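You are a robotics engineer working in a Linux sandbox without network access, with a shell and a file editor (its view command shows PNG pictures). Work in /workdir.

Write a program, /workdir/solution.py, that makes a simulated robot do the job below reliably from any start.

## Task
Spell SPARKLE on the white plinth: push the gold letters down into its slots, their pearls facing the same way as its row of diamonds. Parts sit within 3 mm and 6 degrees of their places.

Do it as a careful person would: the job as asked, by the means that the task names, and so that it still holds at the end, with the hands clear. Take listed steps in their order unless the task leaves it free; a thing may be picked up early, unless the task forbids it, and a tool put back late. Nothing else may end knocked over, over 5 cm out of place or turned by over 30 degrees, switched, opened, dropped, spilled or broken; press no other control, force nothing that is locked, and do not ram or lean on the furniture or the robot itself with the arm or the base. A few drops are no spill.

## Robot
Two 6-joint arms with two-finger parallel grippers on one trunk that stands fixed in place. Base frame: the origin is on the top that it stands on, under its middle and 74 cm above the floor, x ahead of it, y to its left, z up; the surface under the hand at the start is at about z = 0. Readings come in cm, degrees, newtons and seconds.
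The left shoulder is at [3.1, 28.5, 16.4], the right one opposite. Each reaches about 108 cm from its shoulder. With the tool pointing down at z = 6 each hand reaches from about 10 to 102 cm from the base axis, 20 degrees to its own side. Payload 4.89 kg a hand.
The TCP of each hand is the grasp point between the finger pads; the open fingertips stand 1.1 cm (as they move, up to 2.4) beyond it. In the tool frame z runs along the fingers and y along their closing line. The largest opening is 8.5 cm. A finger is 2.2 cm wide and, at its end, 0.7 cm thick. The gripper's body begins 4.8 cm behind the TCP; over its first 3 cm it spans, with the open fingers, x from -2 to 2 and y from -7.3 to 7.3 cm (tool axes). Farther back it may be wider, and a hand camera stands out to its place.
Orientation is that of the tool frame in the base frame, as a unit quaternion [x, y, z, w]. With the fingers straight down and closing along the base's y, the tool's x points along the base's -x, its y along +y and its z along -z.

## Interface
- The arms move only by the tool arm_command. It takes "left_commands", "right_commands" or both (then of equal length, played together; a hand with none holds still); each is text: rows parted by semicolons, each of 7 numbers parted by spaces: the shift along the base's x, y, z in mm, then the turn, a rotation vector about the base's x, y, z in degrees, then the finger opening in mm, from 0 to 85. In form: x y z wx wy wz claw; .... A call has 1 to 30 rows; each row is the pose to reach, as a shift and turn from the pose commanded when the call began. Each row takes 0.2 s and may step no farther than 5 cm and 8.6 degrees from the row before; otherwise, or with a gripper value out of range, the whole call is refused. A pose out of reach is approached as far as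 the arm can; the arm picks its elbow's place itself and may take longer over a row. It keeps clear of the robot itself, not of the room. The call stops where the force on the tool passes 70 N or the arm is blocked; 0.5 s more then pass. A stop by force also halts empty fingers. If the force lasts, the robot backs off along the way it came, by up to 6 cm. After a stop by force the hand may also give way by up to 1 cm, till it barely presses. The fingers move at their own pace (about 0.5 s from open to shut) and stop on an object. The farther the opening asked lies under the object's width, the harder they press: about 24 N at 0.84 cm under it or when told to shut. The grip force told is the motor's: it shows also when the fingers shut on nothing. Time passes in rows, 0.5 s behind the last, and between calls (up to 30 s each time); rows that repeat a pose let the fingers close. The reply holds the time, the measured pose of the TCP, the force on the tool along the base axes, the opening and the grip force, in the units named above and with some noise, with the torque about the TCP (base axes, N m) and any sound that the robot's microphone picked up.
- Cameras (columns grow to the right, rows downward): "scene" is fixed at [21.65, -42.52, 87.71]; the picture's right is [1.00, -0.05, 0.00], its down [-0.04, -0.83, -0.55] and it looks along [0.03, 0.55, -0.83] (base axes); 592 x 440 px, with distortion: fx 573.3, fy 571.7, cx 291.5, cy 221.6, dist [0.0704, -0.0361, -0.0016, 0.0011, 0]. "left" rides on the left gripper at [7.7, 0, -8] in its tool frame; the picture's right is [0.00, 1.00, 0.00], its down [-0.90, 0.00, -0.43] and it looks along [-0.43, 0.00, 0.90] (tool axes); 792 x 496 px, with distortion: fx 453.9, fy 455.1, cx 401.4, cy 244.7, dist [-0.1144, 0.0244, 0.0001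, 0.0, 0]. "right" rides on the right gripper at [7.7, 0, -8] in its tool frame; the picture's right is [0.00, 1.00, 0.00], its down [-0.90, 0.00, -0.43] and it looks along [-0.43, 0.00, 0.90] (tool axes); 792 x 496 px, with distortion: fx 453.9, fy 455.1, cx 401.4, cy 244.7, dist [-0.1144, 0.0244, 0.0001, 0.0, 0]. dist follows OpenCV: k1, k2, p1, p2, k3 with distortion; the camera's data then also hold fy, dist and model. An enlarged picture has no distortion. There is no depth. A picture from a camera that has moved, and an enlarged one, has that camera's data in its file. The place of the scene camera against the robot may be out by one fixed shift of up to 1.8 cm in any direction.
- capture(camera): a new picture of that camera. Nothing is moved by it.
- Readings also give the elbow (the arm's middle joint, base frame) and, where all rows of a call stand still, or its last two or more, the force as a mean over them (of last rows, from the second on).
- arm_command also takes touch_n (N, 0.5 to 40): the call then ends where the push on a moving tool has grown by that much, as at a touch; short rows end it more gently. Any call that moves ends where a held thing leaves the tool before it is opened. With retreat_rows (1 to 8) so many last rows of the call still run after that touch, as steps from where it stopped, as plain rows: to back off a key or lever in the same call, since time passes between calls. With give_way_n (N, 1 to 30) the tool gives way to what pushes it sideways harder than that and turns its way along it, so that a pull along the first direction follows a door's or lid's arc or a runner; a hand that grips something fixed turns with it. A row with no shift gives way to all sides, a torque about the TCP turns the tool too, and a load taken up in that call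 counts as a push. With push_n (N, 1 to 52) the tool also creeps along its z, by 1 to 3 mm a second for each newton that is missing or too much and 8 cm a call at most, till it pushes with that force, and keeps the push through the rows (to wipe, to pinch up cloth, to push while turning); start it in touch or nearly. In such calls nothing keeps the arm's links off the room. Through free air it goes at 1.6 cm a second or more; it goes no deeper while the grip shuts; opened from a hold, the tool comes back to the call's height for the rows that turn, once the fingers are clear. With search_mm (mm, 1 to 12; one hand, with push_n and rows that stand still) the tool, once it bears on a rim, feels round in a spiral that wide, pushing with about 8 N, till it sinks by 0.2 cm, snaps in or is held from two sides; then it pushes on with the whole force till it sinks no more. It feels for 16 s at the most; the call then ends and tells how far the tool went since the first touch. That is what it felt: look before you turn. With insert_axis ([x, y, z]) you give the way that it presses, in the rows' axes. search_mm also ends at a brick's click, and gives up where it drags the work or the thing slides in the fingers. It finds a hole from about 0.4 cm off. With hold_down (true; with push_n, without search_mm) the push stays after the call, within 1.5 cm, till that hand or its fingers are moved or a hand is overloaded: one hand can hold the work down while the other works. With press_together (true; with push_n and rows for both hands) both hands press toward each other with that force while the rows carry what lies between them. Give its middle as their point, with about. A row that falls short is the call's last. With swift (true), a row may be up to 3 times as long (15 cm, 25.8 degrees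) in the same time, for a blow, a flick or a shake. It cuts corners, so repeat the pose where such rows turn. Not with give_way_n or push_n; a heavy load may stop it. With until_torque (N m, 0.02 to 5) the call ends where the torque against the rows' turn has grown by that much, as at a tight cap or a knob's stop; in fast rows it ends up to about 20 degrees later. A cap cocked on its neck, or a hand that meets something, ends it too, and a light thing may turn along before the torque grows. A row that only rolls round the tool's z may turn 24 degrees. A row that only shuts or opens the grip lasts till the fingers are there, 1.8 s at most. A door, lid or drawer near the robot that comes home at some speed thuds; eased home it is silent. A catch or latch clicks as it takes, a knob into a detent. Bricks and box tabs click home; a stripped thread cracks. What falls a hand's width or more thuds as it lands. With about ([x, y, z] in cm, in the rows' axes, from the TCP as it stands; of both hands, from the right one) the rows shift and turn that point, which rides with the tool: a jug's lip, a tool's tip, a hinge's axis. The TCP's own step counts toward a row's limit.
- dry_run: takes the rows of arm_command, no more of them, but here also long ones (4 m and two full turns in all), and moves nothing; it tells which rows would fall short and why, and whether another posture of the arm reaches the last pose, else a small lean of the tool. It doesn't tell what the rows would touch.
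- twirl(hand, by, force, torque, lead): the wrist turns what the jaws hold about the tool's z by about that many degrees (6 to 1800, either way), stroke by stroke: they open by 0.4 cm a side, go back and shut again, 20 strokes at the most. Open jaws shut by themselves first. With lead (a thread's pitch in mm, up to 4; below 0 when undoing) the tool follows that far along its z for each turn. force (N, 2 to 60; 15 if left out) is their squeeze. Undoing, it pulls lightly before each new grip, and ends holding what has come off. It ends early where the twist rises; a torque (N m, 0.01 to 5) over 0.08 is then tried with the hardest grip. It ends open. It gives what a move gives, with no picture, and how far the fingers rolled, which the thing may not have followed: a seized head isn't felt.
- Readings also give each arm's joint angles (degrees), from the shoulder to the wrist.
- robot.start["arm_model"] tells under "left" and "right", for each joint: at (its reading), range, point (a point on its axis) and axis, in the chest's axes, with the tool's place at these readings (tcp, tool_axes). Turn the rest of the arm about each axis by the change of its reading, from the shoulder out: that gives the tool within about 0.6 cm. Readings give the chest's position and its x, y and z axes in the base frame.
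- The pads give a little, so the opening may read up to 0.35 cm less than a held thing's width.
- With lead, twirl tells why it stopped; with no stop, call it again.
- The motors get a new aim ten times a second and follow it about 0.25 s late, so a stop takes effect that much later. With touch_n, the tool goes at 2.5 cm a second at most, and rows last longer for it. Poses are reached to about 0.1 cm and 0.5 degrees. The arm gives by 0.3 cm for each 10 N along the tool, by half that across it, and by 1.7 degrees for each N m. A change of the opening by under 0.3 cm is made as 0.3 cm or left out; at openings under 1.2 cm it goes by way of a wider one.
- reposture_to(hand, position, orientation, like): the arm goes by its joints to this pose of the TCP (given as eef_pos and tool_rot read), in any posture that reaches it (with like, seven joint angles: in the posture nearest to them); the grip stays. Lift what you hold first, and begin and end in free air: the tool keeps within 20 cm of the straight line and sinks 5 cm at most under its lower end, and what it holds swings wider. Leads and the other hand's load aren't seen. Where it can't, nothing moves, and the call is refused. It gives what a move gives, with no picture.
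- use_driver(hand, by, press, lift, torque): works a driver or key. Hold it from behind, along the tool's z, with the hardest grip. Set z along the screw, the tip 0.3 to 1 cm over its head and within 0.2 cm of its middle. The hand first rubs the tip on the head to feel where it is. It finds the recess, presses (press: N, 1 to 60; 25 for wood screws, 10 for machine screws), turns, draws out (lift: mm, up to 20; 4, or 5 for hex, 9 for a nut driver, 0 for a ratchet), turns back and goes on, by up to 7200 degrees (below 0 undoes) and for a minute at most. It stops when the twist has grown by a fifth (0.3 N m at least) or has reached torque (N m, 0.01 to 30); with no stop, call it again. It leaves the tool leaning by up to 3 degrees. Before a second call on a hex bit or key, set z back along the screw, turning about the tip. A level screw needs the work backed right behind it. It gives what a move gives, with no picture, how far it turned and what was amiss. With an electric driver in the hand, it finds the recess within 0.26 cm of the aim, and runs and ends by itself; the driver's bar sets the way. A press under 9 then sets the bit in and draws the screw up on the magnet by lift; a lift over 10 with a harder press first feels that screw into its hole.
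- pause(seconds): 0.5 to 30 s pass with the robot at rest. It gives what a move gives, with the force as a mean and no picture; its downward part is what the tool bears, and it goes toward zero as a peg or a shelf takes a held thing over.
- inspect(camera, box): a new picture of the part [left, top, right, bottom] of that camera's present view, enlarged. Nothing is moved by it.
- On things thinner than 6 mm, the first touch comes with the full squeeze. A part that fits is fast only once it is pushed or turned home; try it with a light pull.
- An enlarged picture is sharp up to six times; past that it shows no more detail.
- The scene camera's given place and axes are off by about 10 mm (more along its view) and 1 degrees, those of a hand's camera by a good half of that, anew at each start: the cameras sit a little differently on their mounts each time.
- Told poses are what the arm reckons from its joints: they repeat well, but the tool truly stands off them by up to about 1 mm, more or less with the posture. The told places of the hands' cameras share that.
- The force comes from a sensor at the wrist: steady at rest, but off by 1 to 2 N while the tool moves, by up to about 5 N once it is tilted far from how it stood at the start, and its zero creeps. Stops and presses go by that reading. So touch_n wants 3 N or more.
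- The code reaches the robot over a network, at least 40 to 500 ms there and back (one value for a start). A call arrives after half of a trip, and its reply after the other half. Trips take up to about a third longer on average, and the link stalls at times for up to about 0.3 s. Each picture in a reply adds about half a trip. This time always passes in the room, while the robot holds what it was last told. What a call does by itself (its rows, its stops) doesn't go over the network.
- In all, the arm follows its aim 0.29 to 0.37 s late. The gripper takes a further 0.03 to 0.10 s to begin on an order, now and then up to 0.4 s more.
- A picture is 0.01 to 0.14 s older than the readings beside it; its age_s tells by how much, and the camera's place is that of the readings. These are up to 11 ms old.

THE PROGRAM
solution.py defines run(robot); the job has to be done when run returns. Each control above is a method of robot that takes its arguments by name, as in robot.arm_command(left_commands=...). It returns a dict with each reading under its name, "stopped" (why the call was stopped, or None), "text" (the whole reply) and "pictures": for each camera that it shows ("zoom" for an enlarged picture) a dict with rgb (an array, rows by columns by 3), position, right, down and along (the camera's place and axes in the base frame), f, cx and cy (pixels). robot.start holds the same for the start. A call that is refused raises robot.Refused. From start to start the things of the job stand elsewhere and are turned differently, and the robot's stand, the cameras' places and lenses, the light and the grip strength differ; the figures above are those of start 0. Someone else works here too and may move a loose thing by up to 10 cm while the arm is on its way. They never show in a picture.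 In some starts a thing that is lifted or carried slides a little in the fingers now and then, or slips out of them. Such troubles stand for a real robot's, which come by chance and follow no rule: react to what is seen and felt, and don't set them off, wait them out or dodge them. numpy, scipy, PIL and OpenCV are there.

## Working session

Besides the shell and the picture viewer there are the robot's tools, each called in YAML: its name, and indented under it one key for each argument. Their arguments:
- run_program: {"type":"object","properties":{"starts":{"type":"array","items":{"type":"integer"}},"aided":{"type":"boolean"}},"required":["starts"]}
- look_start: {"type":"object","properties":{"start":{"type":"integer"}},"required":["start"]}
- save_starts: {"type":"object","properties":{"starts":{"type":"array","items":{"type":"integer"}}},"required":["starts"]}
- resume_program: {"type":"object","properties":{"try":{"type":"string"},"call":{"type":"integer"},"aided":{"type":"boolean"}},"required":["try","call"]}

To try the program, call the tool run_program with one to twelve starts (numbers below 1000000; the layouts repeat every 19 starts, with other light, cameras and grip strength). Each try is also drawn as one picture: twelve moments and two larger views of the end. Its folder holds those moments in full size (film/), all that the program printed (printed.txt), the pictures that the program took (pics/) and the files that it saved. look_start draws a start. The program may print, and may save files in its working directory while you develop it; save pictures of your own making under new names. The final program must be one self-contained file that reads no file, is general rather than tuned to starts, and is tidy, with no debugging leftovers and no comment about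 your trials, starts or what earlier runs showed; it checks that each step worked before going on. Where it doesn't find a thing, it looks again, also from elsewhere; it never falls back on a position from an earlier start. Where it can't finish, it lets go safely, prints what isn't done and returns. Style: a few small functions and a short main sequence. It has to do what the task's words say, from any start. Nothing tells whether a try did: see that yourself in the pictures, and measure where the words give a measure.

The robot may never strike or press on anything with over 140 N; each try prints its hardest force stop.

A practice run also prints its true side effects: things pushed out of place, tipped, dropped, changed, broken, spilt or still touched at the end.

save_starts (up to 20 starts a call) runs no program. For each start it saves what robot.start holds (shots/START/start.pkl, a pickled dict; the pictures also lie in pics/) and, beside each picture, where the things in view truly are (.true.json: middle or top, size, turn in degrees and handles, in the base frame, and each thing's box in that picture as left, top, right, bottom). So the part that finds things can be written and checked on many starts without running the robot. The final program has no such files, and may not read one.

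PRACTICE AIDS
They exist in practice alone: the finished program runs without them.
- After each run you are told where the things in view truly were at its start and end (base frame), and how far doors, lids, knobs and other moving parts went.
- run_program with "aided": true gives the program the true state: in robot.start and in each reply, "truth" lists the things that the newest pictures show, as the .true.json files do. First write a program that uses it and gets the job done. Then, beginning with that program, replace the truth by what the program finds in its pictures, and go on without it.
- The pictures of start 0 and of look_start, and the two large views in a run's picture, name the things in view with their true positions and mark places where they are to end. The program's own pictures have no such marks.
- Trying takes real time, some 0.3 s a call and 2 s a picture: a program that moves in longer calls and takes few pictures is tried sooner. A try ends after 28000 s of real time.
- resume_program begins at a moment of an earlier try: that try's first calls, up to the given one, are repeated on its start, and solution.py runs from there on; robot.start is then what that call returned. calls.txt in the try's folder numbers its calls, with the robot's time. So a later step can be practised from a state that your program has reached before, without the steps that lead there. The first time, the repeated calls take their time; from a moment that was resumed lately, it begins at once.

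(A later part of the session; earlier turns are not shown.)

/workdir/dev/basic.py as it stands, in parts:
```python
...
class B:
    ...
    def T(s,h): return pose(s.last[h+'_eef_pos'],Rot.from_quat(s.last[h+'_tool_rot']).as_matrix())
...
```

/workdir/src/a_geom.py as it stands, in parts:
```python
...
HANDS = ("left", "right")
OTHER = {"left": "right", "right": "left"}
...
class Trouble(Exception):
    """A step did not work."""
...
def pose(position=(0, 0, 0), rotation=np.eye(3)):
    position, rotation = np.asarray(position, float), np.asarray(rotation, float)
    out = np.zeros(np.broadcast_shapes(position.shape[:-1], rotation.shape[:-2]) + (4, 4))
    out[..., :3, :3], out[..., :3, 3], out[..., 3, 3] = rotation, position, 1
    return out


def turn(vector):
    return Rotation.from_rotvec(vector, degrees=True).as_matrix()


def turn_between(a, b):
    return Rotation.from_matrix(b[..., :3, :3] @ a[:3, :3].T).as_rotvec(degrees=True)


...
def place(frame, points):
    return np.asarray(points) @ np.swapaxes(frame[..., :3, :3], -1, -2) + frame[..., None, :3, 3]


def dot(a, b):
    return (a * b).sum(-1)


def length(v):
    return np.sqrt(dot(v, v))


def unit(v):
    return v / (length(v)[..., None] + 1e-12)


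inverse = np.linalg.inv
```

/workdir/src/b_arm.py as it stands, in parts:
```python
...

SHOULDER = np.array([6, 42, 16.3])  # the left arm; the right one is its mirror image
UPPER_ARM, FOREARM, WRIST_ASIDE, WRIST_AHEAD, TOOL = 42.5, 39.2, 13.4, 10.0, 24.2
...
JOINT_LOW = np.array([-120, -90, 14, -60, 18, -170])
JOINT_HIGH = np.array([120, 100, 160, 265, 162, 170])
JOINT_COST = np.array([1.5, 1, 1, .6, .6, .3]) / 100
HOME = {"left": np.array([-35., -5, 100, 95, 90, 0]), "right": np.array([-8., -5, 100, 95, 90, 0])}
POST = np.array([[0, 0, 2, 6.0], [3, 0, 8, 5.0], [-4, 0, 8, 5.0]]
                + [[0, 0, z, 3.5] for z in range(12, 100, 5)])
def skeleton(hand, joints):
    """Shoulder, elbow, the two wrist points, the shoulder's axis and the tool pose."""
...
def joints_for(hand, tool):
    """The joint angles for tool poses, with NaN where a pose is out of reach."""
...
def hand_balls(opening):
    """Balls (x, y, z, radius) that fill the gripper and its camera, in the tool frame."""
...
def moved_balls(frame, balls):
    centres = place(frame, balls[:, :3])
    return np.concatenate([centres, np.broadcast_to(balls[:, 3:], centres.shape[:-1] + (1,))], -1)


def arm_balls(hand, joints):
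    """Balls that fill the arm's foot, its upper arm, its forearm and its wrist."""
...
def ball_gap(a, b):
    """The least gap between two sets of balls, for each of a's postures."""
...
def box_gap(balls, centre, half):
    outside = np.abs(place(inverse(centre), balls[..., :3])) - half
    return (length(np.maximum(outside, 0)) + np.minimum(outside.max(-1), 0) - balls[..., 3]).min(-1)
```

```bash
cd /workdir; cat > dev/t_kin.py <<'EOF'
import pickle,sys,re
exec(open('src/a_geom.py').read()+open('src/b_arm.py').read())
Ms=[]
for i in range(38):
  r=pickle.load(open(f'shots/{i}/start.pkl','rb'))
  for h in HANDS:
    q=np.delete(r[h+'_joint angles'],2); T=pose(r[h+'_eef_pos'],Rotation.from_quat(r[h+'_tool_rot']).as_matrix())
    F=skeleton(h,q)[-1]; p=r['pictures'][h]; C=pose(p['position'],np.array([p['right'],p['down'],p['along']]).T); M=inverse(T)@C; Ms.append(M)
    if i%5==0: print(h,np.round(F[:3,3]-T[:3,3],2),np.round(turn_between(F,T),2),np.round(joints_for(h,T)-q,1),np.round(M[:3,3],2),np.round(M[:3,2],4))
print(np.mean(Ms,0).round(4),np.std(Ms,0).round(4))
for l in list(open('runs/004_start0/printed.txt'))+list(open('runs/005_start0/printed.txt'))[:3]:
    m=re.match(r'(\w+) t .*pos (\[.*?\]).* q (\[.*?\])',l)
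    if m:
        q=np.delete(eval(m[3]),2); F=skeleton(m[1],q)[-1]; print(m[1],np.round(F[:3,3]-eval(m[2]),2),np.abs(joints_for(m[1],F)-q).max().round(3))
EOF
python3 dev/t_kin.py
```

```text
left [ 0.02 -0.   -0.06] [ 0.09  0.02 -0.09] [ 0.  -0.  -0.1 -0.1  0.1 -0. ] [ 7.73  0.   -7.97] [-4.298e-01  3.000e-04  9.029e-01]
right [-0.03  0.03 -0.08] [-0.    0.   -0.11] [-0.  -0.  -0.1 -0.1  0.   0.1] [ 7.64 -0.02 -7.99] [-0.4303  0.0018  0.9027]
left [ 0.01 -0.02 -0.15] [-0.   -0.11  0.1 ] [-0.  -0.1 -0.1 -0.1 -0.   0.1] [ 7.72 -0.02 -7.96] [-0.4281 -0.0011  0.9038]
right [ 0.03 -0.03 -0.09] [ 0.  -0.   0.1] [ 0.  -0.  -0.1 -0.1  0.  -0.1] [ 7.58  0.01 -7.94] [-0.429  -0.0018  0.9033]
left [ 0.01  0.04 -0.06] [0. 0. 0.] [ 0.   0.  -0.1 -0.1  0.   0. ] [ 7.73 -0.02 -7.97] [-0.4288 -0.0011  0.9034]
right [ 0.06 -0.05 -0.05] [-0.02  0.1  -0.  ] [ 0.1 -0.  -0.1 -0.2  0.   0.1] [ 7.64  0.01 -7.99] [-0.4293  0.      0.9031]
left [ 0.01 -0.01 -0.08] [0.02 0.04 0.  ] [ 0.  -0.  -0.1 -0.1  0.   0. ] [ 7.66 -0.05 -7.96] [-0.43   -0.001   0.9029]
right [-0.04 -0.02 -0.15] [ 0.  -0.1 -0. ] [ 0.  -0.  -0.2 -0.1  0.   0. ] [ 7.69  0.06 -8.03] [-4.293e-01  6.000e-04  9.031e-01]
left [ 0.07  0.05 -0.08] [ 0.03 -0.   -0.1 ] [ 0.1 -0.1 -0.  -0.1  0.  -0. ] [ 7.7   0.04 -7.99] [-4.293e-01 -8.000e-04  9.032e-01]
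right [-0.   -0.01 -0.05] [-0.01 -0.02 -0.  ] [ 0.   0.  -0.1 -0.1  0.   0. ] [ 7.69 -0.03 -8.01] [-4.293e-01 -7.000e-04  9.032e-01]
left [-0.01 -0.04 -0.03] [ 0.02  0.1  -0.  ] [-0.   0.  -0.1 -0.2  0.  -0. ] [ 7.76  0.03 -7.96] [-4.311e-01 -1.000e-04  9.023e-01]
right [ 0.01 -0.04 -0.02] [0.01 0.07 0.01] [ 0.   0.  -0.1 -0.1 -0.   0. ] [ 7.66 -0.08 -7.98] [-4.302e-01 -4.000e-04  9.028e-01]
left [-0.01 -0.01 -0.08] [0. 0. 0.] [-0.   0.  -0.1 -0.1  0.  -0. ] [ 7.74 -0.02 -7.96] [-0.4298 -0.0011  0.9029]
right [ 0.01  0.01 -0.06] [-0.02  0.1  -0.  ] [-0.   0.  -0.1 -0.2  0.  -0. ] [ 7.63 -0.03 -7.97] [-0.4307 -0.001   0.9024]
left [-0.   -0.03 -0.04] [0.03 0.1  0.11] [-0.   0.  -0.1 -0.2  0.   0.1] [ 7.74  0.06 -7.96] [-4.307e-01 -7.000e-04  9.025e-01]
right [-0.    0.03 -0.18] [ 0.07 -0.08 -0.01] [-0.1 -0.1 -0.2 -0.2 -0.1 -0.1] [ 7.65 -0.05 -7.97] [-4.306e-01 -6.000e-04  9.024e-01]
[[-1.0000e-04 -9.0280e-01 -4.3000e-01  7.6887e+00]
 [ 1.0000e+00 -1.0000e-04 -0.0000e+00 -2.2000e-03]
 [-0.0000e+00 -4.3000e-01  9.0280e-01 -7.9639e+00]
 [ 0.0000e+00  0.0000e+00  0.0000e+00  1.0000e+00]] [[0.001  0.0004 0.0009 0.0492]
 [0.     0.001  0.0009 0.0453]
 [0.0009 0.0009 0.0004 0.0472]
 [0.     0.     0.     0.    ]]
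right [-0.04  0.01 -0.11] 0.0
right [-0.04  0.   -0.15] 0.0
right [ 0.03  0.04 -0.1 ] 0.0
right [ 0.05  0.01 -0.09] 0.0
right [ 0.05 -0.02 -0.13] 0.0
right [ 0.01  0.02 -0.1 ] 0.0
left [ 0.    0.02 -0.13] 0.0
left [-0.01 -0.01 -0.11] 0.0
left [-0.03 -0.02 -0.08] 0.0
right [ 0.02  0.03 -0.04] 0.0
right [ 0.02 -0.03 -0.1 ] 0.0
```

```bash
cd /workdir; sed -i 's/SHOULDER = np.array(\[6, 42, 16.3\])/SHOULDER = np.array([6, 42, 16.4])/' src/b_arm.py
cat > src/c_move.py <<'EOF'
# ---------------------------------------------------------------- the cell and moving in it

SIZES = {"plinth": (36, 7, 2.8), "stand": (15.6, 16, 2), "clutter": (90, 150, 9)}
LETTER_BALLS = np.array([(x, 0, z, .9) for x in (-1.5, 0, 1.5) for z in np.linspace(-.5, 5.3, 5)])


@dataclass
class Cell:
    """The robot and what it knows."""
    robot: object
    now: dict
    claw: dict = field(default_factory=lambda: dict.fromkeys(HANDS, 8.5))
    things: dict = field(default_factory=dict)  # name: pose in the base frame
    held: dict = field(default_factory=dict)  # hand: (letter, its pose in the tool frame)
    mount: dict = field(default_factory=lambda: {hand: np.eye(4) for hand in HANDS})
    walls: tuple = (67, -52)  # the largest x and the least y of the room
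    dice: np.random.Generator = field(default_factory=lambda: np.random.default_rng(0))

    def tool(self, hand):
        return pose(self.now[hand + "_eef_pos"], Rotation.from_quat(self.now[hand + "_tool_rot"]).as_matrix())

    def joints(self, hand):
        return np.delete(self.now[hand + "_joint angles"], 2)

    def opening(self, hand):
        return self.now[hand + "_opening"]


def box_of(name, frame):
    """The middle and the half sizes of the box round a thing."""
    if len(name) == 1:
        return frame @ pose(2.4 * Z), np.array([2.2, .7, 3.6])
    half = np.array(SIZES[name.split()[0]]) / 2
    return frame @ pose(-half[2] * Z), half


def room_gap(cell, balls, ignore=()):
    """The least gap between balls and the table, the walls and the things."""
    x, y, z, radius = np.moveaxis(balls, -1, 0)
    gap = (np.minimum(z, np.minimum(cell.walls[0] - x, y - cell.walls[1])) - radius).min(-1)
    for name, frame in cell.things.items():
        if name not in ignore:
            gap = np.minimum(gap, box_gap(balls, *box_of(name, frame)))
    return gap


def gripper_balls(cell, hand, opening=None):
    """The gripper as it is, with its load, or empty at the given opening."""
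    if opening is not None or hand not in cell.held:
        return hand_balls(cell.opening(hand) if opening is None else opening)
    return np.vstack([hand_balls(cell.opening(hand)), moved_balls(cell.held[hand][1], LETTER_BALLS)])


def body_balls(cell, hand):
    return np.vstack([*arm_balls(hand, cell.joints(hand)), moved_balls(cell.tool(hand), gripper_balls(cell, hand))])


def clearance(cell, hand, joints, opening=None, ignore=()):
    """The least gap round an arm in each posture. Things and the other hand can be ignored."""
    foot, upper, fore, end = arm_balls(hand, joints)
    gripper = moved_balls(skeleton(hand, joints)[-1], gripper_balls(cell, hand, opening))
    front, links = np.concatenate([end, gripper], -2), np.concatenate([upper, fore, end], -2)
    rest = arm_balls(OTHER[hand], cell.joints(OTHER[hand]))[0][:4]
    if OTHER[hand] not in ignore:
        rest = body_balls(cell, OTHER[hand])
    gaps = [room_gap(cell, gripper, ignore), room_gap(cell, links, ignore) - .5,
            ball_gap(np.concatenate([links, gripper], -2), np.vstack([rest, POST])) - 1,
            ball_gap(front, np.concatenate([foot, upper], -2)) - 1,
            ball_gap(gripper[..., 54:, :], fore[..., 3:, :]) - 1]
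    return np.min(gaps, 0)


def joint_line(a, b):
    return np.linspace(a, b, int(np.abs((b - a) * JOINT_COST).max() * 50) + 2)


def effort(a, b):
    return length((b - a) * JOINT_COST)


def find_route(cell, hand, goal, margin=2.0):
    """Postures from the present one to the goal with free straight joint moves between them."""
    start = cell.joints(hand)
    ends = clearance(cell, hand, np.array([start, goal]))

    def free(a, b):
        line = joint_line(a, b)
        need = np.minimum(margin, np.minimum(ends[0] - .1 + 4 * effort(start, line), ends[1] - .1 + 4 * effort(goal, line)))
        return all((clearance(cell, hand, line[k::4]) > need[k::4]).all() for k in (1, 3, 0, 2)[:len(line)] if k < len(line))

    if free(start, goal):
        return [start, goal]
    vias = start + cell.dice.random((400, 1)) * (goal - start)
    vias += cell.dice.normal(size=(400, 6)) * cell.dice.random((400, 1)) * [30, 30, 30, 40, 30, 30]
    vias = np.clip(vias, JOINT_LOW, JOINT_HIGH)
    vias = vias[clearance(cell, hand, vias) > margin + 1]
    outward, inward = [], []
    for via in vias[np.argsort(effort(start, vias) + effort(vias, goal))][:80]:
        leaves, arrives = free(start, via), free(via, goal)
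        if leaves and arrives:
            return [start, via, goal]
        outward, inward = outward + [via] * leaves, inward + [via] * arrives
    for a, b in product(outward[:8], inward[:8]):
        if free(a, b):
            return [start, a, b, goal]
    return None


def rows_for(cell, hand, poses):
    origin = cell.tool(hand)
    rows = [(*(10 * (p[:3, 3] - origin[:3, 3])), *turn_between(origin, p), 10 * cell.claw[hand]) for p in poses]
    return {hand + "_commands": "; ".join(" ".join(f"{value:.2f}" for value in row) for row in rows)}


def play(cell, hand, poses, **options):
    """Move through tool poses; True if the last one was reached."""
    for first in range(0, len(poses), 22):
        part = list(poses[first:first + 22])
        cell.now = cell.robot.arm_command(**rows_for(cell, hand, part), **options)
        if cell.now["stopped"] or length(cell.tool(hand)[:3, 3] - part[-1][:3, 3]) > .6:
            return False
    return True


def travel(cell, hand, goal):
    """Go to a tool pose through free air, sending the other hand home if it is in the way."""
    joints = joints_for(hand, goal)
    route = find_route(cell, hand, joints) if clearance(cell, hand, joints) > 0 else None
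    if route is None and effort(cell.joints(OTHER[hand]), HOME[OTHER[hand]]) > .05:
        follow(cell, OTHER[hand], find_route(cell, OTHER[hand], HOME[OTHER[hand]]))
        route = find_route(cell, hand, joints)
    follow(cell, hand, route, goal)


def follow(cell, hand, route, goal=None):
    if route is None:
        raise Trouble(f"the {hand} arm has no free way")
    poses = []
    for a, b in zip(route, route[1:]):
        line = skeleton(hand, np.linspace(a, b, 41))[-1]
        steps = [max(length(q[:3, 3] - p[:3, 3]) / 4.2, length(turn_between(p, q)) / 7.5) for p, q in zip(line, line[1:])]
        count = int(max(40 * max(steps), np.abs(b - a).max() / 9)) + 1
        shares = np.r_[.4, np.arange(1, count), count - .3, count] / count
        poses += list(skeleton(hand, a + shares[:, None] * (b - a))[-1])
    if not play(cell, hand, poses + [poses[-1] if goal is None else goal]):
        raise Trouble(f"the {hand} arm stopped on its way: {cell.now['stopped']}")


def slide(cell, hand, goal, step=2.0, **options):
    """Move the tool in a straight line; True if it got there."""
    origin = cell.tool(hand)
    shift, twist = goal[:3, 3] - origin[:3, 3], turn_between(origin, goal)
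    shares = np.linspace(0, 1, int(max(length(shift) / step, length(twist) / 5)) + 2)[1:, None]
    return play(cell, hand, pose(origin[:3, 3] + shares * shift, turn(shares * twist) @ origin[:3, :3]), **options)


def set_claw(cell, hand, opening):
    cell.claw[hand] = opening
    play(cell, hand, [cell.tool(hand)] * 3)


EOF
cat > dev/x_probe.py <<'EOF'
import pickle,re
DOWN=np.diag([-1.,1,-1])
def probe(cell,h,goal,tag):
    r=cell.robot.dry_run(**rows_for(cell,h,[goal])); t=r['text']
    m=re.search(r'short by ([\d.]+) cm and ([\d.]+)',t)
    o=cell.tool(h); d=goal[:3,3]-o[:3,3]; w=turn_between(o,goal)
    sh=np.linspace(0,1,200)[:,None]; P=pose(o[:3,3]+sh*d,turn(sh*w)@o[:3,:3]); q=joints_for(h,P); ok=~np.isnan(q[:,0])
    n=200 if ok.all() else np.argmin(ok)
    f=1-float(m[1])/length(d) if m else 1
    k=int(f*199)
    if n==0: return
    c=clearance(cell,h,q[:n],ignore=())
    print(tag,h,'f %.2f'%f,'mine: ik until %.2f'%(n/200),'gap there %.1f'%c[min(k,n-1)],'min before %.1f'%c[:k+1].min(),P[k,:3,3].round(1),q[min(k,n-1)].round(),'|',re.sub(r'.*\(row 1: ','',t)[:45])
def run(robot):
    cell=Cell(robot,robot.start); cell.walls=(99,-99)
    for k in range(3):
        p=robot.capture(camera='left')['pictures']['left']; print(p['position'],p['along'],p['right'],robot.pause(seconds=.5)['left_eef_pos'])
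    rng=np.random.default_rng(1)
    h='left'; travel(cell,h,pose([36,42,16],DOWN))
    for k in range(4):
        p=robot.capture(camera='left')['pictures']['left']; C=pose(p['position'],np.array([p['right'],p['down'],p['along']]).T); print((inverse(cell.tool(h))@C)[:3].round(3).tolist())
        slide(cell,h,pose([36,42,16+k%2],turn([0,0,10*k])@DOWN))
    for k in range(30):
        R=turn([rng.uniform(-30,30),rng.uniform(-10,45),0])@turn([0,0,rng.uniform(-120,120)])@DOWN
        probe(cell,h,pose([8,42+rng.uniform(-14,14),rng.uniform(4,14)],R),'base')
    follow(cell,h,find_route(cell,h,HOME[h])); h='right'; travel(cell,h,pose([28,0,16],DOWN))
    for k in range(14):
        R=turn([rng.uniform(-30,30),rng.uniform(-20,30),0])@turn([0,0,rng.uniform(-120,120)])@DOWN
        probe(cell,h,pose([0,rng.uniform(-5,5),rng.uniform(4,14)],R),'post')
    cell.claw=dict(left=4.4,right=3)
    travel(cell,h,pose([42,-12,22],turn([45,0,0])@DOWN)); travel(cell,'left',pose([42,8,22],turn([-45,0,0])@DOWN))
    for k in range(24):
        R=turn([45+rng.uniform(-20,20),rng.uniform(-20,20),0])@turn([0,0,rng.uniform(-120,120)])@DOWN
        probe(cell,h,pose([42+rng.uniform(-4,4),14,22+rng.uniform(-4,6)],R),'hands')
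    follow(cell,'left',find_route(cell,'left',HOME['left']))
    cell.claw[h]=0; cell.walls=(67,-52)
    travel(cell,h,pose([50,-46,22],turn([-60,0,0])@DOWN)); cell.walls=(99,-99)
    print(slide(cell,h,pose([50,-64,22],turn([-60,0,0])@DOWN),step=.5,touch_n=4),cell.tool(h)[:3,3],cell.now['stopped'],cell.now['right_contact_force'],cell.joints(h))
    print('wall y',(moved_balls(cell.tool(h),hand_balls(0))@[0,1,0,-1]).min())
    slide(cell,h,pose([50,-40,22],turn([-60,0,0])@DOWN)); cell.walls=(67,-52)
    travel(cell,h,pose([62,-20,22],turn([0,-60,0])@DOWN))
    print(slide(cell,h,pose([76,-20,22],turn([0,-60,0])@DOWN),step=.5,touch_n=4),cell.tool(h)[:3,3],cell.now['stopped'])
    print('wall x',(moved_balls(cell.tool(h),hand_balls(0))@[1,0,0,1]).max())
    slide(cell,h,pose([60,-20,22],turn([0,-60,0])@DOWN))
EOF
cat src/a_geom.py src/b_arm.py src/c_move.py dev/x_probe.py > solution.py
```

```text
(no output)
```

run_program:
  starts: [0]
  aided: true

```text
start 0: the program ran to its end; ended at 88 s after 95 calls; force stops 0; side effects: none; picture: runs/006_start0/film.png
truly, at the start (base frame, cm): white plinth middle [23.1, 14.7, 1.4], turned -168.0 degrees; gold s-shaped letter middle [31.5, -15.3, 4.4], turned -90.0 degrees; gold p-shaped letter middle [22.5, -16.9, 4.4], turned -90.0 degrees; gold a-shaped letter middle [22.0, 50.8, 4.4], turned -90.0 degrees; gold r-shaped letter middle [11.9, -8.6, 0.6], turned 86.0 degrees; gold k-shaped letter middle [31.0, 52.3, 4.4], turned -90.0 degrees; gold l-shaped letter middle [19.0, -3.7, 3.6], turned -2.0 degrees; gold e-shaped letter middle [25.4, 37.2, 2.1], turned -157.0 degrees; letter stand middle [27.0, -12.5, 1.0], turned -90.0 degrees
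truly, at the end (base frame, cm): white plinth middle [23.1, 14.7, 1.4], turned -168.0 degrees; gold s-shaped letter middle [31.5, -15.3, 4.4], turned -90.0 degrees; gold p-shaped letter middle [22.5, -16.9, 4.4], turned -90.0 degrees; gold a-shaped letter middle [22.0, 50.8, 4.4], turned -90.0 degrees; gold k-shaped letter middle [31.0, 52.3, 4.4], turned -90.0 degrees; gold l-shaped letter middle [19.0, -3.7, 3.6], turned -2.0 degrees; gold e-shaped letter middle [25.4, 37.2, 2.1], turned -157.0 degrees; letter stand middle [26.5, 47.9, 1.0], turned -90.0 degrees; letter stand middle [27.0, -12.5, 1.0], turned -90.0 degrees; gold t-shaped letter middle [22.0, 43.6, 4.4], turned -90.0 degrees
s in reach
hands right f 1.00 mine: ik until 1.00 gap there -4.0 min before -4.0 [45.  14.  22.2] [ 36.  16. 101. 140.  69.  79.] | every row is in reach
hands right f 1.00 mine: ik until 1.00 gap there -5.9 min before -6.2 [38.9 14.  19.1] [ 35.  18.  99. 120.  57.   7.] | every row is in reach
hands right f 1.00 mine: ik until 1.00 gap there -4.5 min before -4.5 [42.9 14.  18.3] [ 37.  19. 117. 178.  67.  14.] | every row is in reach
hands right f 1.00 mine: ik until 1.00 gap there -4.1 min before -4.1 [43.4 14.  24.9] [ 27.  17. 110. 150.  35. -61.] | every row is in reach
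hands right f 1.00 mine: ik until 1.00 gap there -4.2 min before -4.2 [45.7 14.  24.5] [ 39.  14. 106. 155.  78. 147.] | every row is in reach
hands right f 1.00 mine: ik until 1.00 gap there -2.8 min before -2.9 [38.5 14.  19.7] [ 32.  22. 124. 197.  45.  -8.] | every row is in reach
hands right f 1.00 mine: ik until 1.00 gap there -5.0 min before -5.0 [42.  14.  22.2] [ 35.  14. 105. 140.  60.  27.] | every row is in reach
hands right f 1.00 mine: ik until 1.00 gap there -3.1 min before -3.1 [44.7 14.  18.6] [ 27.  23. 103. 134.  39.  41.] | every row is in reach
hands right f 1.00 mine: ik until 1.00 gap there -3.9 min before -4.1 [40. 14. 22.] [ 35.  13. 110. 147.  56.  13.] | every row is in reach
hands right f 1.00 mine: ik until 1.00 gap there -3.2 min before -3.2 [38.5 14.  18.5] [ 29.  23. 122. 184.  35.  29.] | every row is in reach
hands right f 1.00 mine: ik until 1.00 gap there -3.6 min before -3.9 [38.  14.  21.7] [ 43.  11. 114. 159.  76. -69.] | every row is in reach
hands right f 1.00 mine: ik until 1.00 gap there -7.6 min before -7.6 [38.5 14.  18.8] [ 39.  16. 104. 133.  65. 150.] | every row is in reach
hands right f 1.00 mine: ik until 1.00 gap there -4.7 min before -4.7 [40.1 14.  20.8] [ 36.  14. 108. 142.  60. -32.] | every row is in reach
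hands right f 1.00 mine: ik until 1.00 gap there -3.7 min before -4.0 [44.5 14.  26.3] [ 26.  17. 108. 150.  35. 129.] | every row is in reach
False [ 50.04 -57.73  22.05] stopped in row 3 (right hand): the force on the tool changed by as much as was asked; the commanded pose now lies on the row's line, as far along as the tool got [-0.4, 1.7, -1.1] [-10.8   6.5 128.  152.2 148.2 -20.6]
wall y -60.04371045351788
False [ 67.4  -20.01  21.95] stopped in row 13 (right hand): the force on the tool changed by as much as was asked; the commanded pose now lies on the row's line, as far along as the tool got
wall x 69.91489058614104
```

```bash
cd /workdir; cat $(ls -d runs/*start0 | tail -1)/printed.txt | cut -c1-190
```

```text
[45.36 18.26 36.16] [ 0.4278  0.0027 -0.9039] [-0.0023  1.      0.002 ] [53.08, 18.29, 28.16]
[45.37 18.26 36.16] [ 0.428   0.003  -0.9038] [-0.0023  1.      0.0022] [53.08, 18.3, 28.17]
[45.37 18.26 36.16] [ 0.428   0.003  -0.9038] [-0.0023  1.      0.0022] [53.08, 18.29, 28.17]
[[0.001, -0.903, -0.43, 7.726], [1.0, 0.0, 0.0, -0.015], [-0.0, -0.43, 0.903, -7.995]]
[[0.001, -0.902, -0.432, 7.742], [1.0, 0.0, 0.0, -0.015], [-0.0, -0.432, 0.902, -7.979]]
[[-0.0, -0.903, -0.429, 7.743], [1.0, -0.0, 0.0, 0.008], [-0.001, -0.429, 0.903, -7.952]]
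[[-0.001, -0.903, -0.431, 7.734], [1.0, -0.001, -0.001, 0.051], [0.0, -0.431, 0.903, -7.947]]
base left f 0.72 mine: ik until 0.98 gap there 0.3 min before 0.1 [15.7 51.1  9.9] [ -61.  -30.  149.   94.  113. -107.] | the arm would meet the robot's body; short by
base left f 0.48 mine: ik until 0.86 gap there 1.3 min before 1.3 [22.8 42.6 11. ] [-42. -40. 148.  92.  96. -35.] | the arm would meet the robot's body; short by
base left f 0.47 mine: ik until 0.76 gap there 1.0 min before 1.0 [22.9 45.8 12.4] [-43. -47. 149.  97. 101. -46.] | the arm would meet the robot's body; short by
base left f 0.34 mine: ik until 0.49 gap there 0.2 min before 0.2 [26.4 39.1 13.5] [-34. -53. 149.  97.  89. -23.] | the arm would meet the robot's body; short by
base left f 0.40 mine: ik until 0.59 gap there -2.6 min before -2.6 [24.9 47.3 15.7] [-49. -52. 147.  97.  96. -33.] | the arm would meet the robot's body; short by
base left f 0.51 mine: ik until 1.00 gap there 1.6 min before 1.6 [21.8 37.2 15.3] [-21. -48. 144.  86.  97. -33.] | the arm would meet the robot's body; short by
base left f 0.32 mine: ik until 0.49 gap there -1.3 min before -1.3 [27.  44.5 14.8] [-47. -52. 147.  97.  89. -17.] | the arm would meet the robot's body; short by
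base left f 0.35 mine: ik until 0.51 gap there 0.0 min before 0.0 [26.3 41.6 12.7] [-30. -52. 152. 106.  97.  -8.] | the arm would meet the robot's body; short by
base left f 0.65 mine: ik until 1.00 gap there 0.7 min before 0.7 [17.8 37.6 14. ] [-20. -44. 145.  79. 103.   7.] | the arm would meet the robot's body; short by
base left f 0.53 mine: ik until 0.81 gap there 0.2 min before 0.2 [21.4 36.8 14.5] [-25. -53. 146.  85.  95.  21.] | the arm would meet the robot's body; short by
base left f 0.48 mine: ik until 0.84 gap there 1.5 min before 1.5 [22.8 46.  11.8] [-45. -37. 146.  94. 101. -61.] | the arm would meet the robot's body; short by
base left f 0.77 mine: ik until 1.00 gap there -0.3 min before -0.3 [14.6 50.  10.7] [-66. -32. 148.  88. 111.  11.] | the arm would meet the robot's body; short by
base left f 0.31 mine: ik until 0.47 gap there -3.3 min before -3.3 [27.4 43.9 15.6] [-51. -52. 146.  92.  85. -20.] | the arm would meet the robot's body; short by
base left f 0.43 mine: ik until 0.61 gap there -5.6 min before -5.9 [23.9 45.7 15.6] [-62. -56. 145.  84.  88. -31.] | the arm would meet the robot's body; short by
base left f 0.47 mine: ik until 0.74 gap there 0.2 min before 0.2 [22.8 41.  13.7] [-44. -49. 146.  84.  92.  16.] | the arm would meet the robot's body; short by
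base left f 0.68 mine: ik until 1.00 gap there 1.4 min before 1.3 [17.  48.2 14.2] [-66. -40. 144.  79. 104.  14.] | the arm would meet the robot's body; short by
base left f 0.42 mine: ik until 0.58 gap there 0.3 min before 0.3 [24.2 38.6 15. ] [-28. -56. 148.  93.  94.  16.] | the arm would meet the robot's body; short by
base left f 0.34 mine: ik until 0.99 gap there -0.5 min before -0.5 [26.4 40.8 13.7] [-50. -43. 145.  86.  83. -57.] | the arm would meet the robot's body; short by
base left f 0.40 mine: ik until 1.00 gap there 0.2 min before 0.2 [24.9 36.5 12.9] [-19. -50. 150. 100.  95. -11.] | the arm would meet the robot's body; short by
base left f 0.33 mine: ik until 0.47 gap there 1.3 min before 1.3 [26.8 40.9 15.1] [-40. -53. 147.  94.  88. -10.] | the arm would meet the robot's body; short by
base left f 0.42 mine: ik until 0.61 gap there 1.0 min before 1.0 [24.3 43.5 15. ] [-39. -53. 147.  94.  97.  15.] | the arm would meet the robot's body; short by
base left f 0.38 mine: ik until 0.98 gap there -1.0 min before -1.0 [25.6 47.2 13.1] [-57. -43. 146.  94.  90. -65.] | the arm would meet the robot's body; short by
base left f 0.30 mine: ik until 0.46 gap there -3.2 min before -3.2 [27.8 44.1 15.3] [-51. -52. 147.  95.  85. -46.] | the arm would meet the robot's body; short by
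base left f 0.38 mine: ik until 0.74 gap there -4.0 min before -4.0 [25.4 43.7 13.8] [-55. -50. 147.  88.  86. -44.] | the arm would meet the robot's body; short by
base left f 0.54 mine: ik until 1.00 gap there 0.4 min before 0.4 [20.9 40.  12.4] [-25. -42. 147.  89. 102.  19.] | the arm would meet the robot's body; short by
base left f 0.33 mine: ik until 0.45 gap there 1.2 min before 1.2 [26.8 40.  13.8] [-39. -55. 149.  96.  87. -42.] | the arm would meet the robot's body; short by
base left f 0.56 mine: ik until 1.00 gap there -3.6 min before -3.6 [20.4 46.3 14.2] [-54. -50. 146.  86. 100.  23.] | the arm would meet the robot's body; short by
base left f 0.45 mine: ik until 0.72 gap there 0.4 min before 0.4 [23.5 44.4 13.4] [-34. -51. 150.  99. 103.  26.] | the arm would meet the robot's body; short by
base left f 0.34 mine: ik until 0.56 gap there 0.3 min before 0.3 [26.6 38.5 14.4] [-44. -51. 146.  87.  82. -47.] | the arm would meet the robot's body; short by
base left f 0.36 mine: ik until 0.55 gap there 0.5 min before 0.5 [26.1 42.2 13. ] [-33. -50. 151. 103.  96.   8.] | the arm would meet the robot's body; short by
post right f 0.74 mine: ik until 1.00 gap there -5.1 min before -5.1 [7.3 2.6 8.1] [ 64.   1. 142. 161.  79. 102.] | the arm would meet the robot's body; short by
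post right f 0.68 mine: ik until 1.00 gap there -5.8 min before -5.8 [ 9.1 -1.8 13.6] [ 67. -11. 137. 137.  92.  85.] | the arm would meet the robot's body; short by
post right f 0.89 mine: ik until 1.00 gap there -5.7 min before -5.7 [ 3.2  1.7 10. ] [ 64.   5. 123. 111.  70.  34.] | the arm would meet the robot's body; short by
post right f 0.75 mine: ik until 1.00 gap there -4.3 min before -4.3 [ 7.2 -2.2 14.4] [ 69.  -4. 123. 110.  91.  -9.] | the arm would meet the robot's body; short by
post right f 0.81 mine: ik until 1.00 gap there -3.1 min before -3.1 [ 5.5 -0.9  9.4] [ 70.  -6. 141. 148.  88.  43.] | the arm would meet the robot's body; short by
post right f 0.62 mine: ik until 1.00 gap there -4.0 min before -4.0 [10.6  3.  10.3] [ 73.   4. 126. 134. 101.  74.] | the arm would meet the robot's body; short by
post right f 0.71 mine: ik until 1.00 gap there -5.3 min before -5.3 [8.2 2.9 7.6] [ 66.   3. 135. 146.  83. 116.] | the arm would meet the robot's body; short by
post right f 0.80 mine: ik until 1.00 gap there -2.8 min before -2.8 [ 5.6  2.8 11.3] [ 64.   9. 114. 102.  75. 107.] | the arm would meet the robot's body; short by
post right f 0.78 mine: ik until 1.00 gap there -4.1 min before -4.1 [6.3 2.  6.9] [ 63.   2. 139. 148.  75.  90.] | the arm would meet the robot's body; short by
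post right f 0.67 mine: ik until 1.00 gap there -4.2 min before -4.2 [ 9.4 -2.5  9.5] [ 66.  -3. 132. 128.  92.  70.] | the arm would meet the robot's body; short by
post right f 0.85 mine: ik until 1.00 gap there -5.1 min before -5.1 [ 4.2  0.9 13.1] [ 74.  -4. 128. 128.  90.  15.] | the arm would meet the robot's body; short by
post right f 0.74 mine: ik until 1.00 gap there -5.0 min before -5.0 [7.3 2.1 9. ] [ 64.  -0. 134. 138.  78. 102.] | the arm would meet the robot's body; short by
post right f 0.93 mine: ik until 1.00 gap there -3.3 min before -3.3 [2.  2.5 9.8] [ 69.  16. 108.  93.  75.  56.] | the arm would meet the robot's body; short by
post right f 0.73 mine: ik until 1.00 gap there -6.1 min before -6.1 [ 7.7  1.3 11.5] [ 76.  -2. 133. 142. 100. 129.] | the arm would meet the robot's body; short by
hands right f 1.00 mine: ik until 1.00 gap there -4.9 min before -4.9 [42.1 14.  19.4] [ 33.  21.  96. 119.  54. 116.] | every row is in reach
hands right f 1.00 mine: ik until 1.00 gap there -2.5 min before -2.5 [38.4 14.  19.7] [ 35.  17. 123. 185.  54. 138.] | every row is in reach
hands right f 1.00 mine: ik until 1.00 gap there -3.7 min before -4.0 [45.7 14.  27.5] [ 34.  15.  94. 127.  62.  50.] | every row is in reach
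hands right f 1.00 mine: ik until 1.00 gap there -2.2 min before -2.7 [45.5 14.  18.2] [ 26.  24. 112. 164.  38. -43.] | every row is in reach
hands right f 1.00 mine: ik until 1.00 gap there -6.0 min before -6.0 [42.8 14.  20.6] [ 38.  16. 105. 144.  71. 140.] | every row is in reach
hands right f 1.00 mine: ik until 1.00 gap there -3.5 min before -3.6 [43.9 14.  24.5] [ 36.  13. 106. 148.  67. 139.] | every row is in reach
hands right f 1.00 mine: ik until 1.00 gap there -4.3 min before -4.3 [43.5 14.  19.6] [ 35.  20. 119. 186.  64.  64.] | every row is in reach
hands right f 1.00 mine: ik until 1.00 gap there -2.7 min before -3.0 [39.7 14.  22.1] [ 41.  12. 118. 172.  74. 148.] | every row is in reach
hands right f 1.00 mine: ik until 1.00 gap there -4.4 min before -4.4 [38.2 14.  26.3] [ 32.  11. 105. 129.  45.  81.] | every row is in reach
hands right f 1.00 mine: ik until 1.00 gap there -5.2 min before -5.2 [44.  14.  21.4] [ 41.  15. 106. 152.  80. -68.] | every row is in reach
hands right f 1.00 mine: ik until 1.00 gap there -4.0 min before -4.0 [45.  14.  22.2] [ 36.  16. 101. 140.  69.  79.] | every row is in reach
hands right f 1.00 mine: ik until 1.00 gap there -5.9 min before -6.2 [38.9 14.  19.1] [ 35.  18.  99. 120.  57.   7.] | every row is in reach
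hands right f 1.00 mine: ik until 1.00 gap there -4.5 min before -4.5 [42.9 14.  18.3] [ 37.  19. 117. 178.  67.  14.] | every row is in reach
hands right f 1.00 mine: ik until 1.00 gap there -4.1 min before -4.1 [43.4 14.  24.9] [ 27.  17. 110. 150.  35. -61.] | every row is in reach
hands right f 1.00 mine: ik until 1.00 gap there -4.2 min before -4.2 [45.7 14.  24.5] [ 39.  14. 106. 155.  78. 147.] | every row is in reach
hands right f 1.00 mine: ik until 1.00 gap there -2.8 min before -2.9 [38.5 14.  19.7] [ 32.  22. 124. 197.  45.  -8.] | every row is in reach
hands right f 1.00 mine: ik until 1.00 gap there -5.0 min before -5.0 [42.  14.  22.2] [ 35.  14. 105. 140.  60.  27.] | every row is in reach
hands right f 1.00 mine: ik until 1.00 gap there -3.1 min before -3.1 [44.7 14.  18.6] [ 27.  23. 103. 134.  39.  41.] | every row is in reach
hands right f 1.00 mine: ik until 1.00 gap there -3.9 min before -4.1 [40. 14. 22.] [ 35.  13. 110. 147.  56.  13.] | every row is in reach
hands right f 1.00 mine: ik until 1.00 gap there -3.2 min before -3.2 [38.5 14.  18.5] [ 29.  23. 122. 184.  35.  29.] | every row is in reach
hands right f 1.00 mine: ik until 1.00 gap there -3.6 min before -3.9 [38.  14.  21.7] [ 43.  11. 114. 159.  76. -69.] | every row is in reach
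hands right f 1.00 mine: ik until 1.00 gap there -7.6 min before -7.6 [38.5 14.  18.8] [ 39.  16. 104. 133.  65. 150.] | every row is in reach
hands right f 1.00 mine: ik until 1.00 gap there -4.7 min before -4.7 [40.1 14.  20.8] [ 36.  14. 108. 142.  60. -32.] | every row is in reach
hands right f 1.00 mine: ik until 1.00 gap there -3.7 min before -4.0 [44.5 14.  26.3] [ 26.  17. 108. 150.  35. 129.] | every row is in reach
False [ 50.04 -57.73  22.05] stopped in row 3 (right hand): the force on the tool changed by as much as was asked; the commanded pose now lies on the row's line, as far along as the tool got
wall y -60.04371045351788
False [ 67.4  -20.01  21.95] stopped in row 13 (right hand): the force on the tool changed by as much as was asked; the commanded pose now lies on the row's line, as far along as the tool go
wall x 69.91489058614104
```

```bash
cd /workdir; sed -i 's/ball_gap(front, np.concatenate(\[foot, upper\], -2)) - 1,/ball_gap(front, np.concatenate([foot, upper], -2)) - 2,/; s/walls: tuple = (67, -52)/walls: tuple = (69, -54.5)/' src/c_move.py
cat > src/d_view.py <<'EOF'
# ---------------------------------------------------------------- looking

CAMERA = pose([7.7, 0, -7.97], [[0, -.9028, -.43], [1, 0, 0], [0, -.43, .9028]])


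@dataclass
class View:
    """A picture, where its camera stood, and the robot's balls at that time."""
    hand: str
    rgb: np.ndarray
    lens: np.ndarray
    bend: np.ndarray
    told: np.ndarray
    camera: np.ndarray
    robot: np.ndarray

    def pixels(self, points, camera=None):
        local = place(inverse(self.camera if camera is None else camera), points)
        flat = local[..., :2] / np.maximum(local[..., 2:], .5)
        square = np.minimum(dot(flat, flat), 2)[..., None]
        return flat * (1 + self.bend[0] * square + self.bend[1] * square**2) * self.lens.diagonal()[:2] + self.lens[:2, 2]

    def on_level(self, pixels, height):
        flat = cv2.undistortPoints(np.reshape(pixels, (-1, 1, 2)).astype(float), self.lens, self.bend)[:, 0]
        rays = np.c_[flat, np.ones(len(flat))] @ self.camera[:3, :3].T
        return self.camera[:3, 3] + rays * (height - self.camera[2, 3]) / np.minimum(rays[:, 2:], -1e-3)


def take_view(cell, hand, box=None):
    if box is None:
        picture = cell.robot.capture(camera=hand)["pictures"][hand]
    else:
        picture = cell.robot.inspect(camera=hand, box=box)["pictures"]["zoom"]
    lens = np.array([[picture["f"], 0, picture["cx"]], [0, picture.get("fy", picture["f"]), picture["cy"]], [0, 0, 1]])
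    axes = Rotation.from_matrix(np.array([picture[axis] for axis in ("right", "down", "along")]).T)
    told = pose(picture["position"], axes.as_matrix())
    balls = [moved_balls(cell.tool(h), hand_balls(cell.opening(h))[:58 if h == hand else None]) for h in HANDS]
    balls += [part for h in HANDS for part in arm_balls(h, cell.joints(h))]
    return View(hand, picture["rgb"], lens, np.array(picture.get("dist", np.zeros(5)), float),
                told, told @ cell.mount[hand], np.vstack(balls + [POST]))


def bearing(heading, elevation):
    heading, elevation = np.broadcast_arrays(np.radians(heading), np.radians(elevation))
    return np.stack([np.cos(heading) * np.cos(elevation), np.sin(heading) * np.cos(elevation), np.sin(elevation)], -1)


SIDES = np.vstack([bearing(np.arange(0, 360, step), elevation)
                   for elevation, step in ((88, 360), (75, 45), (60, 30), (45, 20), (30, 20), (18, 20))])


def viewpoint(cell, hand, target, distance, dislike, roll=None):
    """A cost and the tool pose that best shows the target; dislike rates the SIDES to look from."""
    costs = dislike(SIDES)
    sides, costs = SIDES[costs < 3], costs[costs < 3]
    right = unit(np.cross(Z, sides))
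    level = np.stack([right, np.cross(-sides, right), -sides], -1)
    rolls = turn(np.arange(0, 360, 30)[:, None] * Z)
    ranges = distance * np.array([1, 1.25, 1.6])
    cameras = pose(target + ranges[:, None, None, None] * sides[:, None], level[:, None] @ rolls)
    costs = (costs[:, None] + np.array([0, .35, .9])[:, None, None] + np.zeros(12)).ravel()
    cameras = cameras.reshape(-1, 4, 4)
    if roll is not None:
        costs = costs + (1 - cameras[:, :3, 0] @ roll)
    tools = cameras @ inverse(CAMERA)
    joints = joints_for(hand, tools)
    costs = costs + .3 * effort(cell.joints(hand), joints)
    order = np.argsort(costs)[:min(400, np.isfinite(costs).sum())]
    for some in np.array_split(order, 10):
        if len(some) == 0:
            continue
        foot, upper = arm_balls(hand, joints[some])[:2]
        sight = np.linspace(np.c_[cameras[some, :3, 3], np.ones(len(some))], np.r_[target + 4 * Z, 3.5], 8, axis=1)
        good = (clearance(cell, hand, joints[some], ignore=() if OTHER[hand] in cell.held else (OTHER[hand],)) > 1)
        good &= (ball_gap(sight, np.concatenate([foot[:, 4:], upper], 1)) > 0) & (ball_gap(sight[:, :-1], POST) > 0)
        if good.any():
            return costs[some[good][0]], tools[some[good][0]]
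    return np.inf, None


def look(cell, hands, target, distance, dislike, roll=None):
    """Point the best placed of the hands' cameras at the target and take a picture."""
    options = {hand: viewpoint(cell, hand, np.asarray(target, float), distance, dislike, roll) for hand in hands}
    hand = min(options, key=lambda h: options[h][0])
    tool = options[hand][1]
    if tool is None:
        raise Trouble("no camera can look there")
    sight = np.linspace(np.r_[(tool @ CAMERA)[:3, 3], 2], np.r_[target, 5], 8)
    if OTHER[hand] not in cell.held and ball_gap(sight, body_balls(cell, OTHER[hand])[7:]) < 0:
        go_home(cell, OTHER[hand])
    travel(cell, hand, tool)
    return take_view(cell, hand)


def towards(side):
    return lambda sides: np.arccos(np.clip(sides @ side, -1, 1)) * 2


EOF
python3 - <<'EOF'
s=open('/workdir/src/c_move.py').read()
s=s.replace('''    if route is None and effort(cell.joints(OTHER[hand]), HOME[OTHER[hand]]) > .05:
        follow(cell, OTHER[hand], find_route(cell, OTHER[hand], HOME[OTHER[hand]]))
        route = find_route(cell, hand, joints)
    follow(cell, hand, route, goal)
''','''    if route is None:
        go_home(cell, OTHER[hand])
        route = find_route(cell, hand, joints)
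    follow(cell, hand, route, goal)


def go_home(cell, hand):
    if effort(cell.joints(hand), HOME[hand]) > .05:
        follow(cell, hand, find_route(cell, hand, HOME[hand]))
''')
open('/workdir/src/c_move.py','w').write(s)
EOF
cat > dev/x_collect.py <<'EOF'
import pickle,time
LOG=[];TRUTH={}
class Spy:
    def __init__(s,r): s.r=r; s.start=r.start
    def __getattr__(s,n):
        def f(**k):
            out=getattr(s.r,n)(**k)
            for t in out.get('truth',[]):
                nm=t['name'][5].upper() if t['name'].startswith('gold') else ('plinth' if 'plinth' in t['name'] else 'stand %d'%(t['centre'][1]>15))
                if nm in TRUTH and TRUTH[nm]['centre']!=t['centre']: print('MOVED',nm,TRUTH[nm]['centre'],t['centre'],n)
                TRUTH[nm]=t
            return out
        return f
def keep(tag,f):
    try: v=f()
    except Trouble as e: print(tag,'TROUBLE',e); return
    LOG.append((tag,dict(v.__dict__),dict(TRUTH))); return v
def run(robot):
    cell=Cell(Spy(robot),robot.start); cell.things['clutter']=pose([35,15,9]); t0=time.process_time()
    for h,y in (('right',-20),('right',0),('left',25),('left',45),('left',62)):
        for az in (0,180):
            keep(('survey',),lambda:look(cell,[h],[32,y,0],48,towards(bearing(az,72))))
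    for n,t in TRUTH.items():
        c=np.array(t['centre']); R=turn(t['yaw']*Z)
        cell.things[n]=pose(c+(-2.4 if len(n)==1 else t['size'][2]/2)*Z,R)
    P=cell.things['plinth']
    for h in HANDS:
        for k,(az,el,ro) in enumerate(((0,88,0),(90,58,120),(210,58,240),(330,58,60))):
            keep(('cal',),lambda:look(cell,[h],P[:3,3],30,towards(bearing(az,el)),bearing(ro,0)))
    for s in (1,-1):
        v=keep(('side',s),lambda:look(cell,HANDS,P[:3,3]-1.4*Z+s*3.5*P[:3,1],24,towards(unit(s*P[:3,1]+.6*Z))))
        if v: keep(('sidez',s),lambda:take_view(cell,v.hand,[300,185,500,305]))
    del cell.things['clutter']
    for n in 'SPARKLET':
        if n not in TRUTH: print('missing',n); continue
        t=TRUTH[n]; c=np.array(t['centre']); seen=[]
        for k in range(3):
            def dis(s):
                d=np.abs(s[:,2]-(.99 if k==0 else .75))*4
                for a in seen: d=d+np.maximum(0,s@a-.55)*5
                return d
            v=keep(('near',n),lambda:look(cell,HANDS if k==0 or not v else [v.hand],c,22,dis))
            if v:
                seen.append(unit(v.camera[:3,3]-c))
                if k==0 and t['centre'][2]<1: keep(('zoom',n),lambda:take_view(cell,v.hand,[230,140,570,350]))
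    print('cpu',time.process_time()-t0,len(LOG))
    pickle.dump(LOG,open('log.pkl','wb'))
EOF
cat src/a_geom.py src/b_arm.py src/c_move.py src/d_view.py dev/x_collect.py > solution.py
```

```text
(no output)
```

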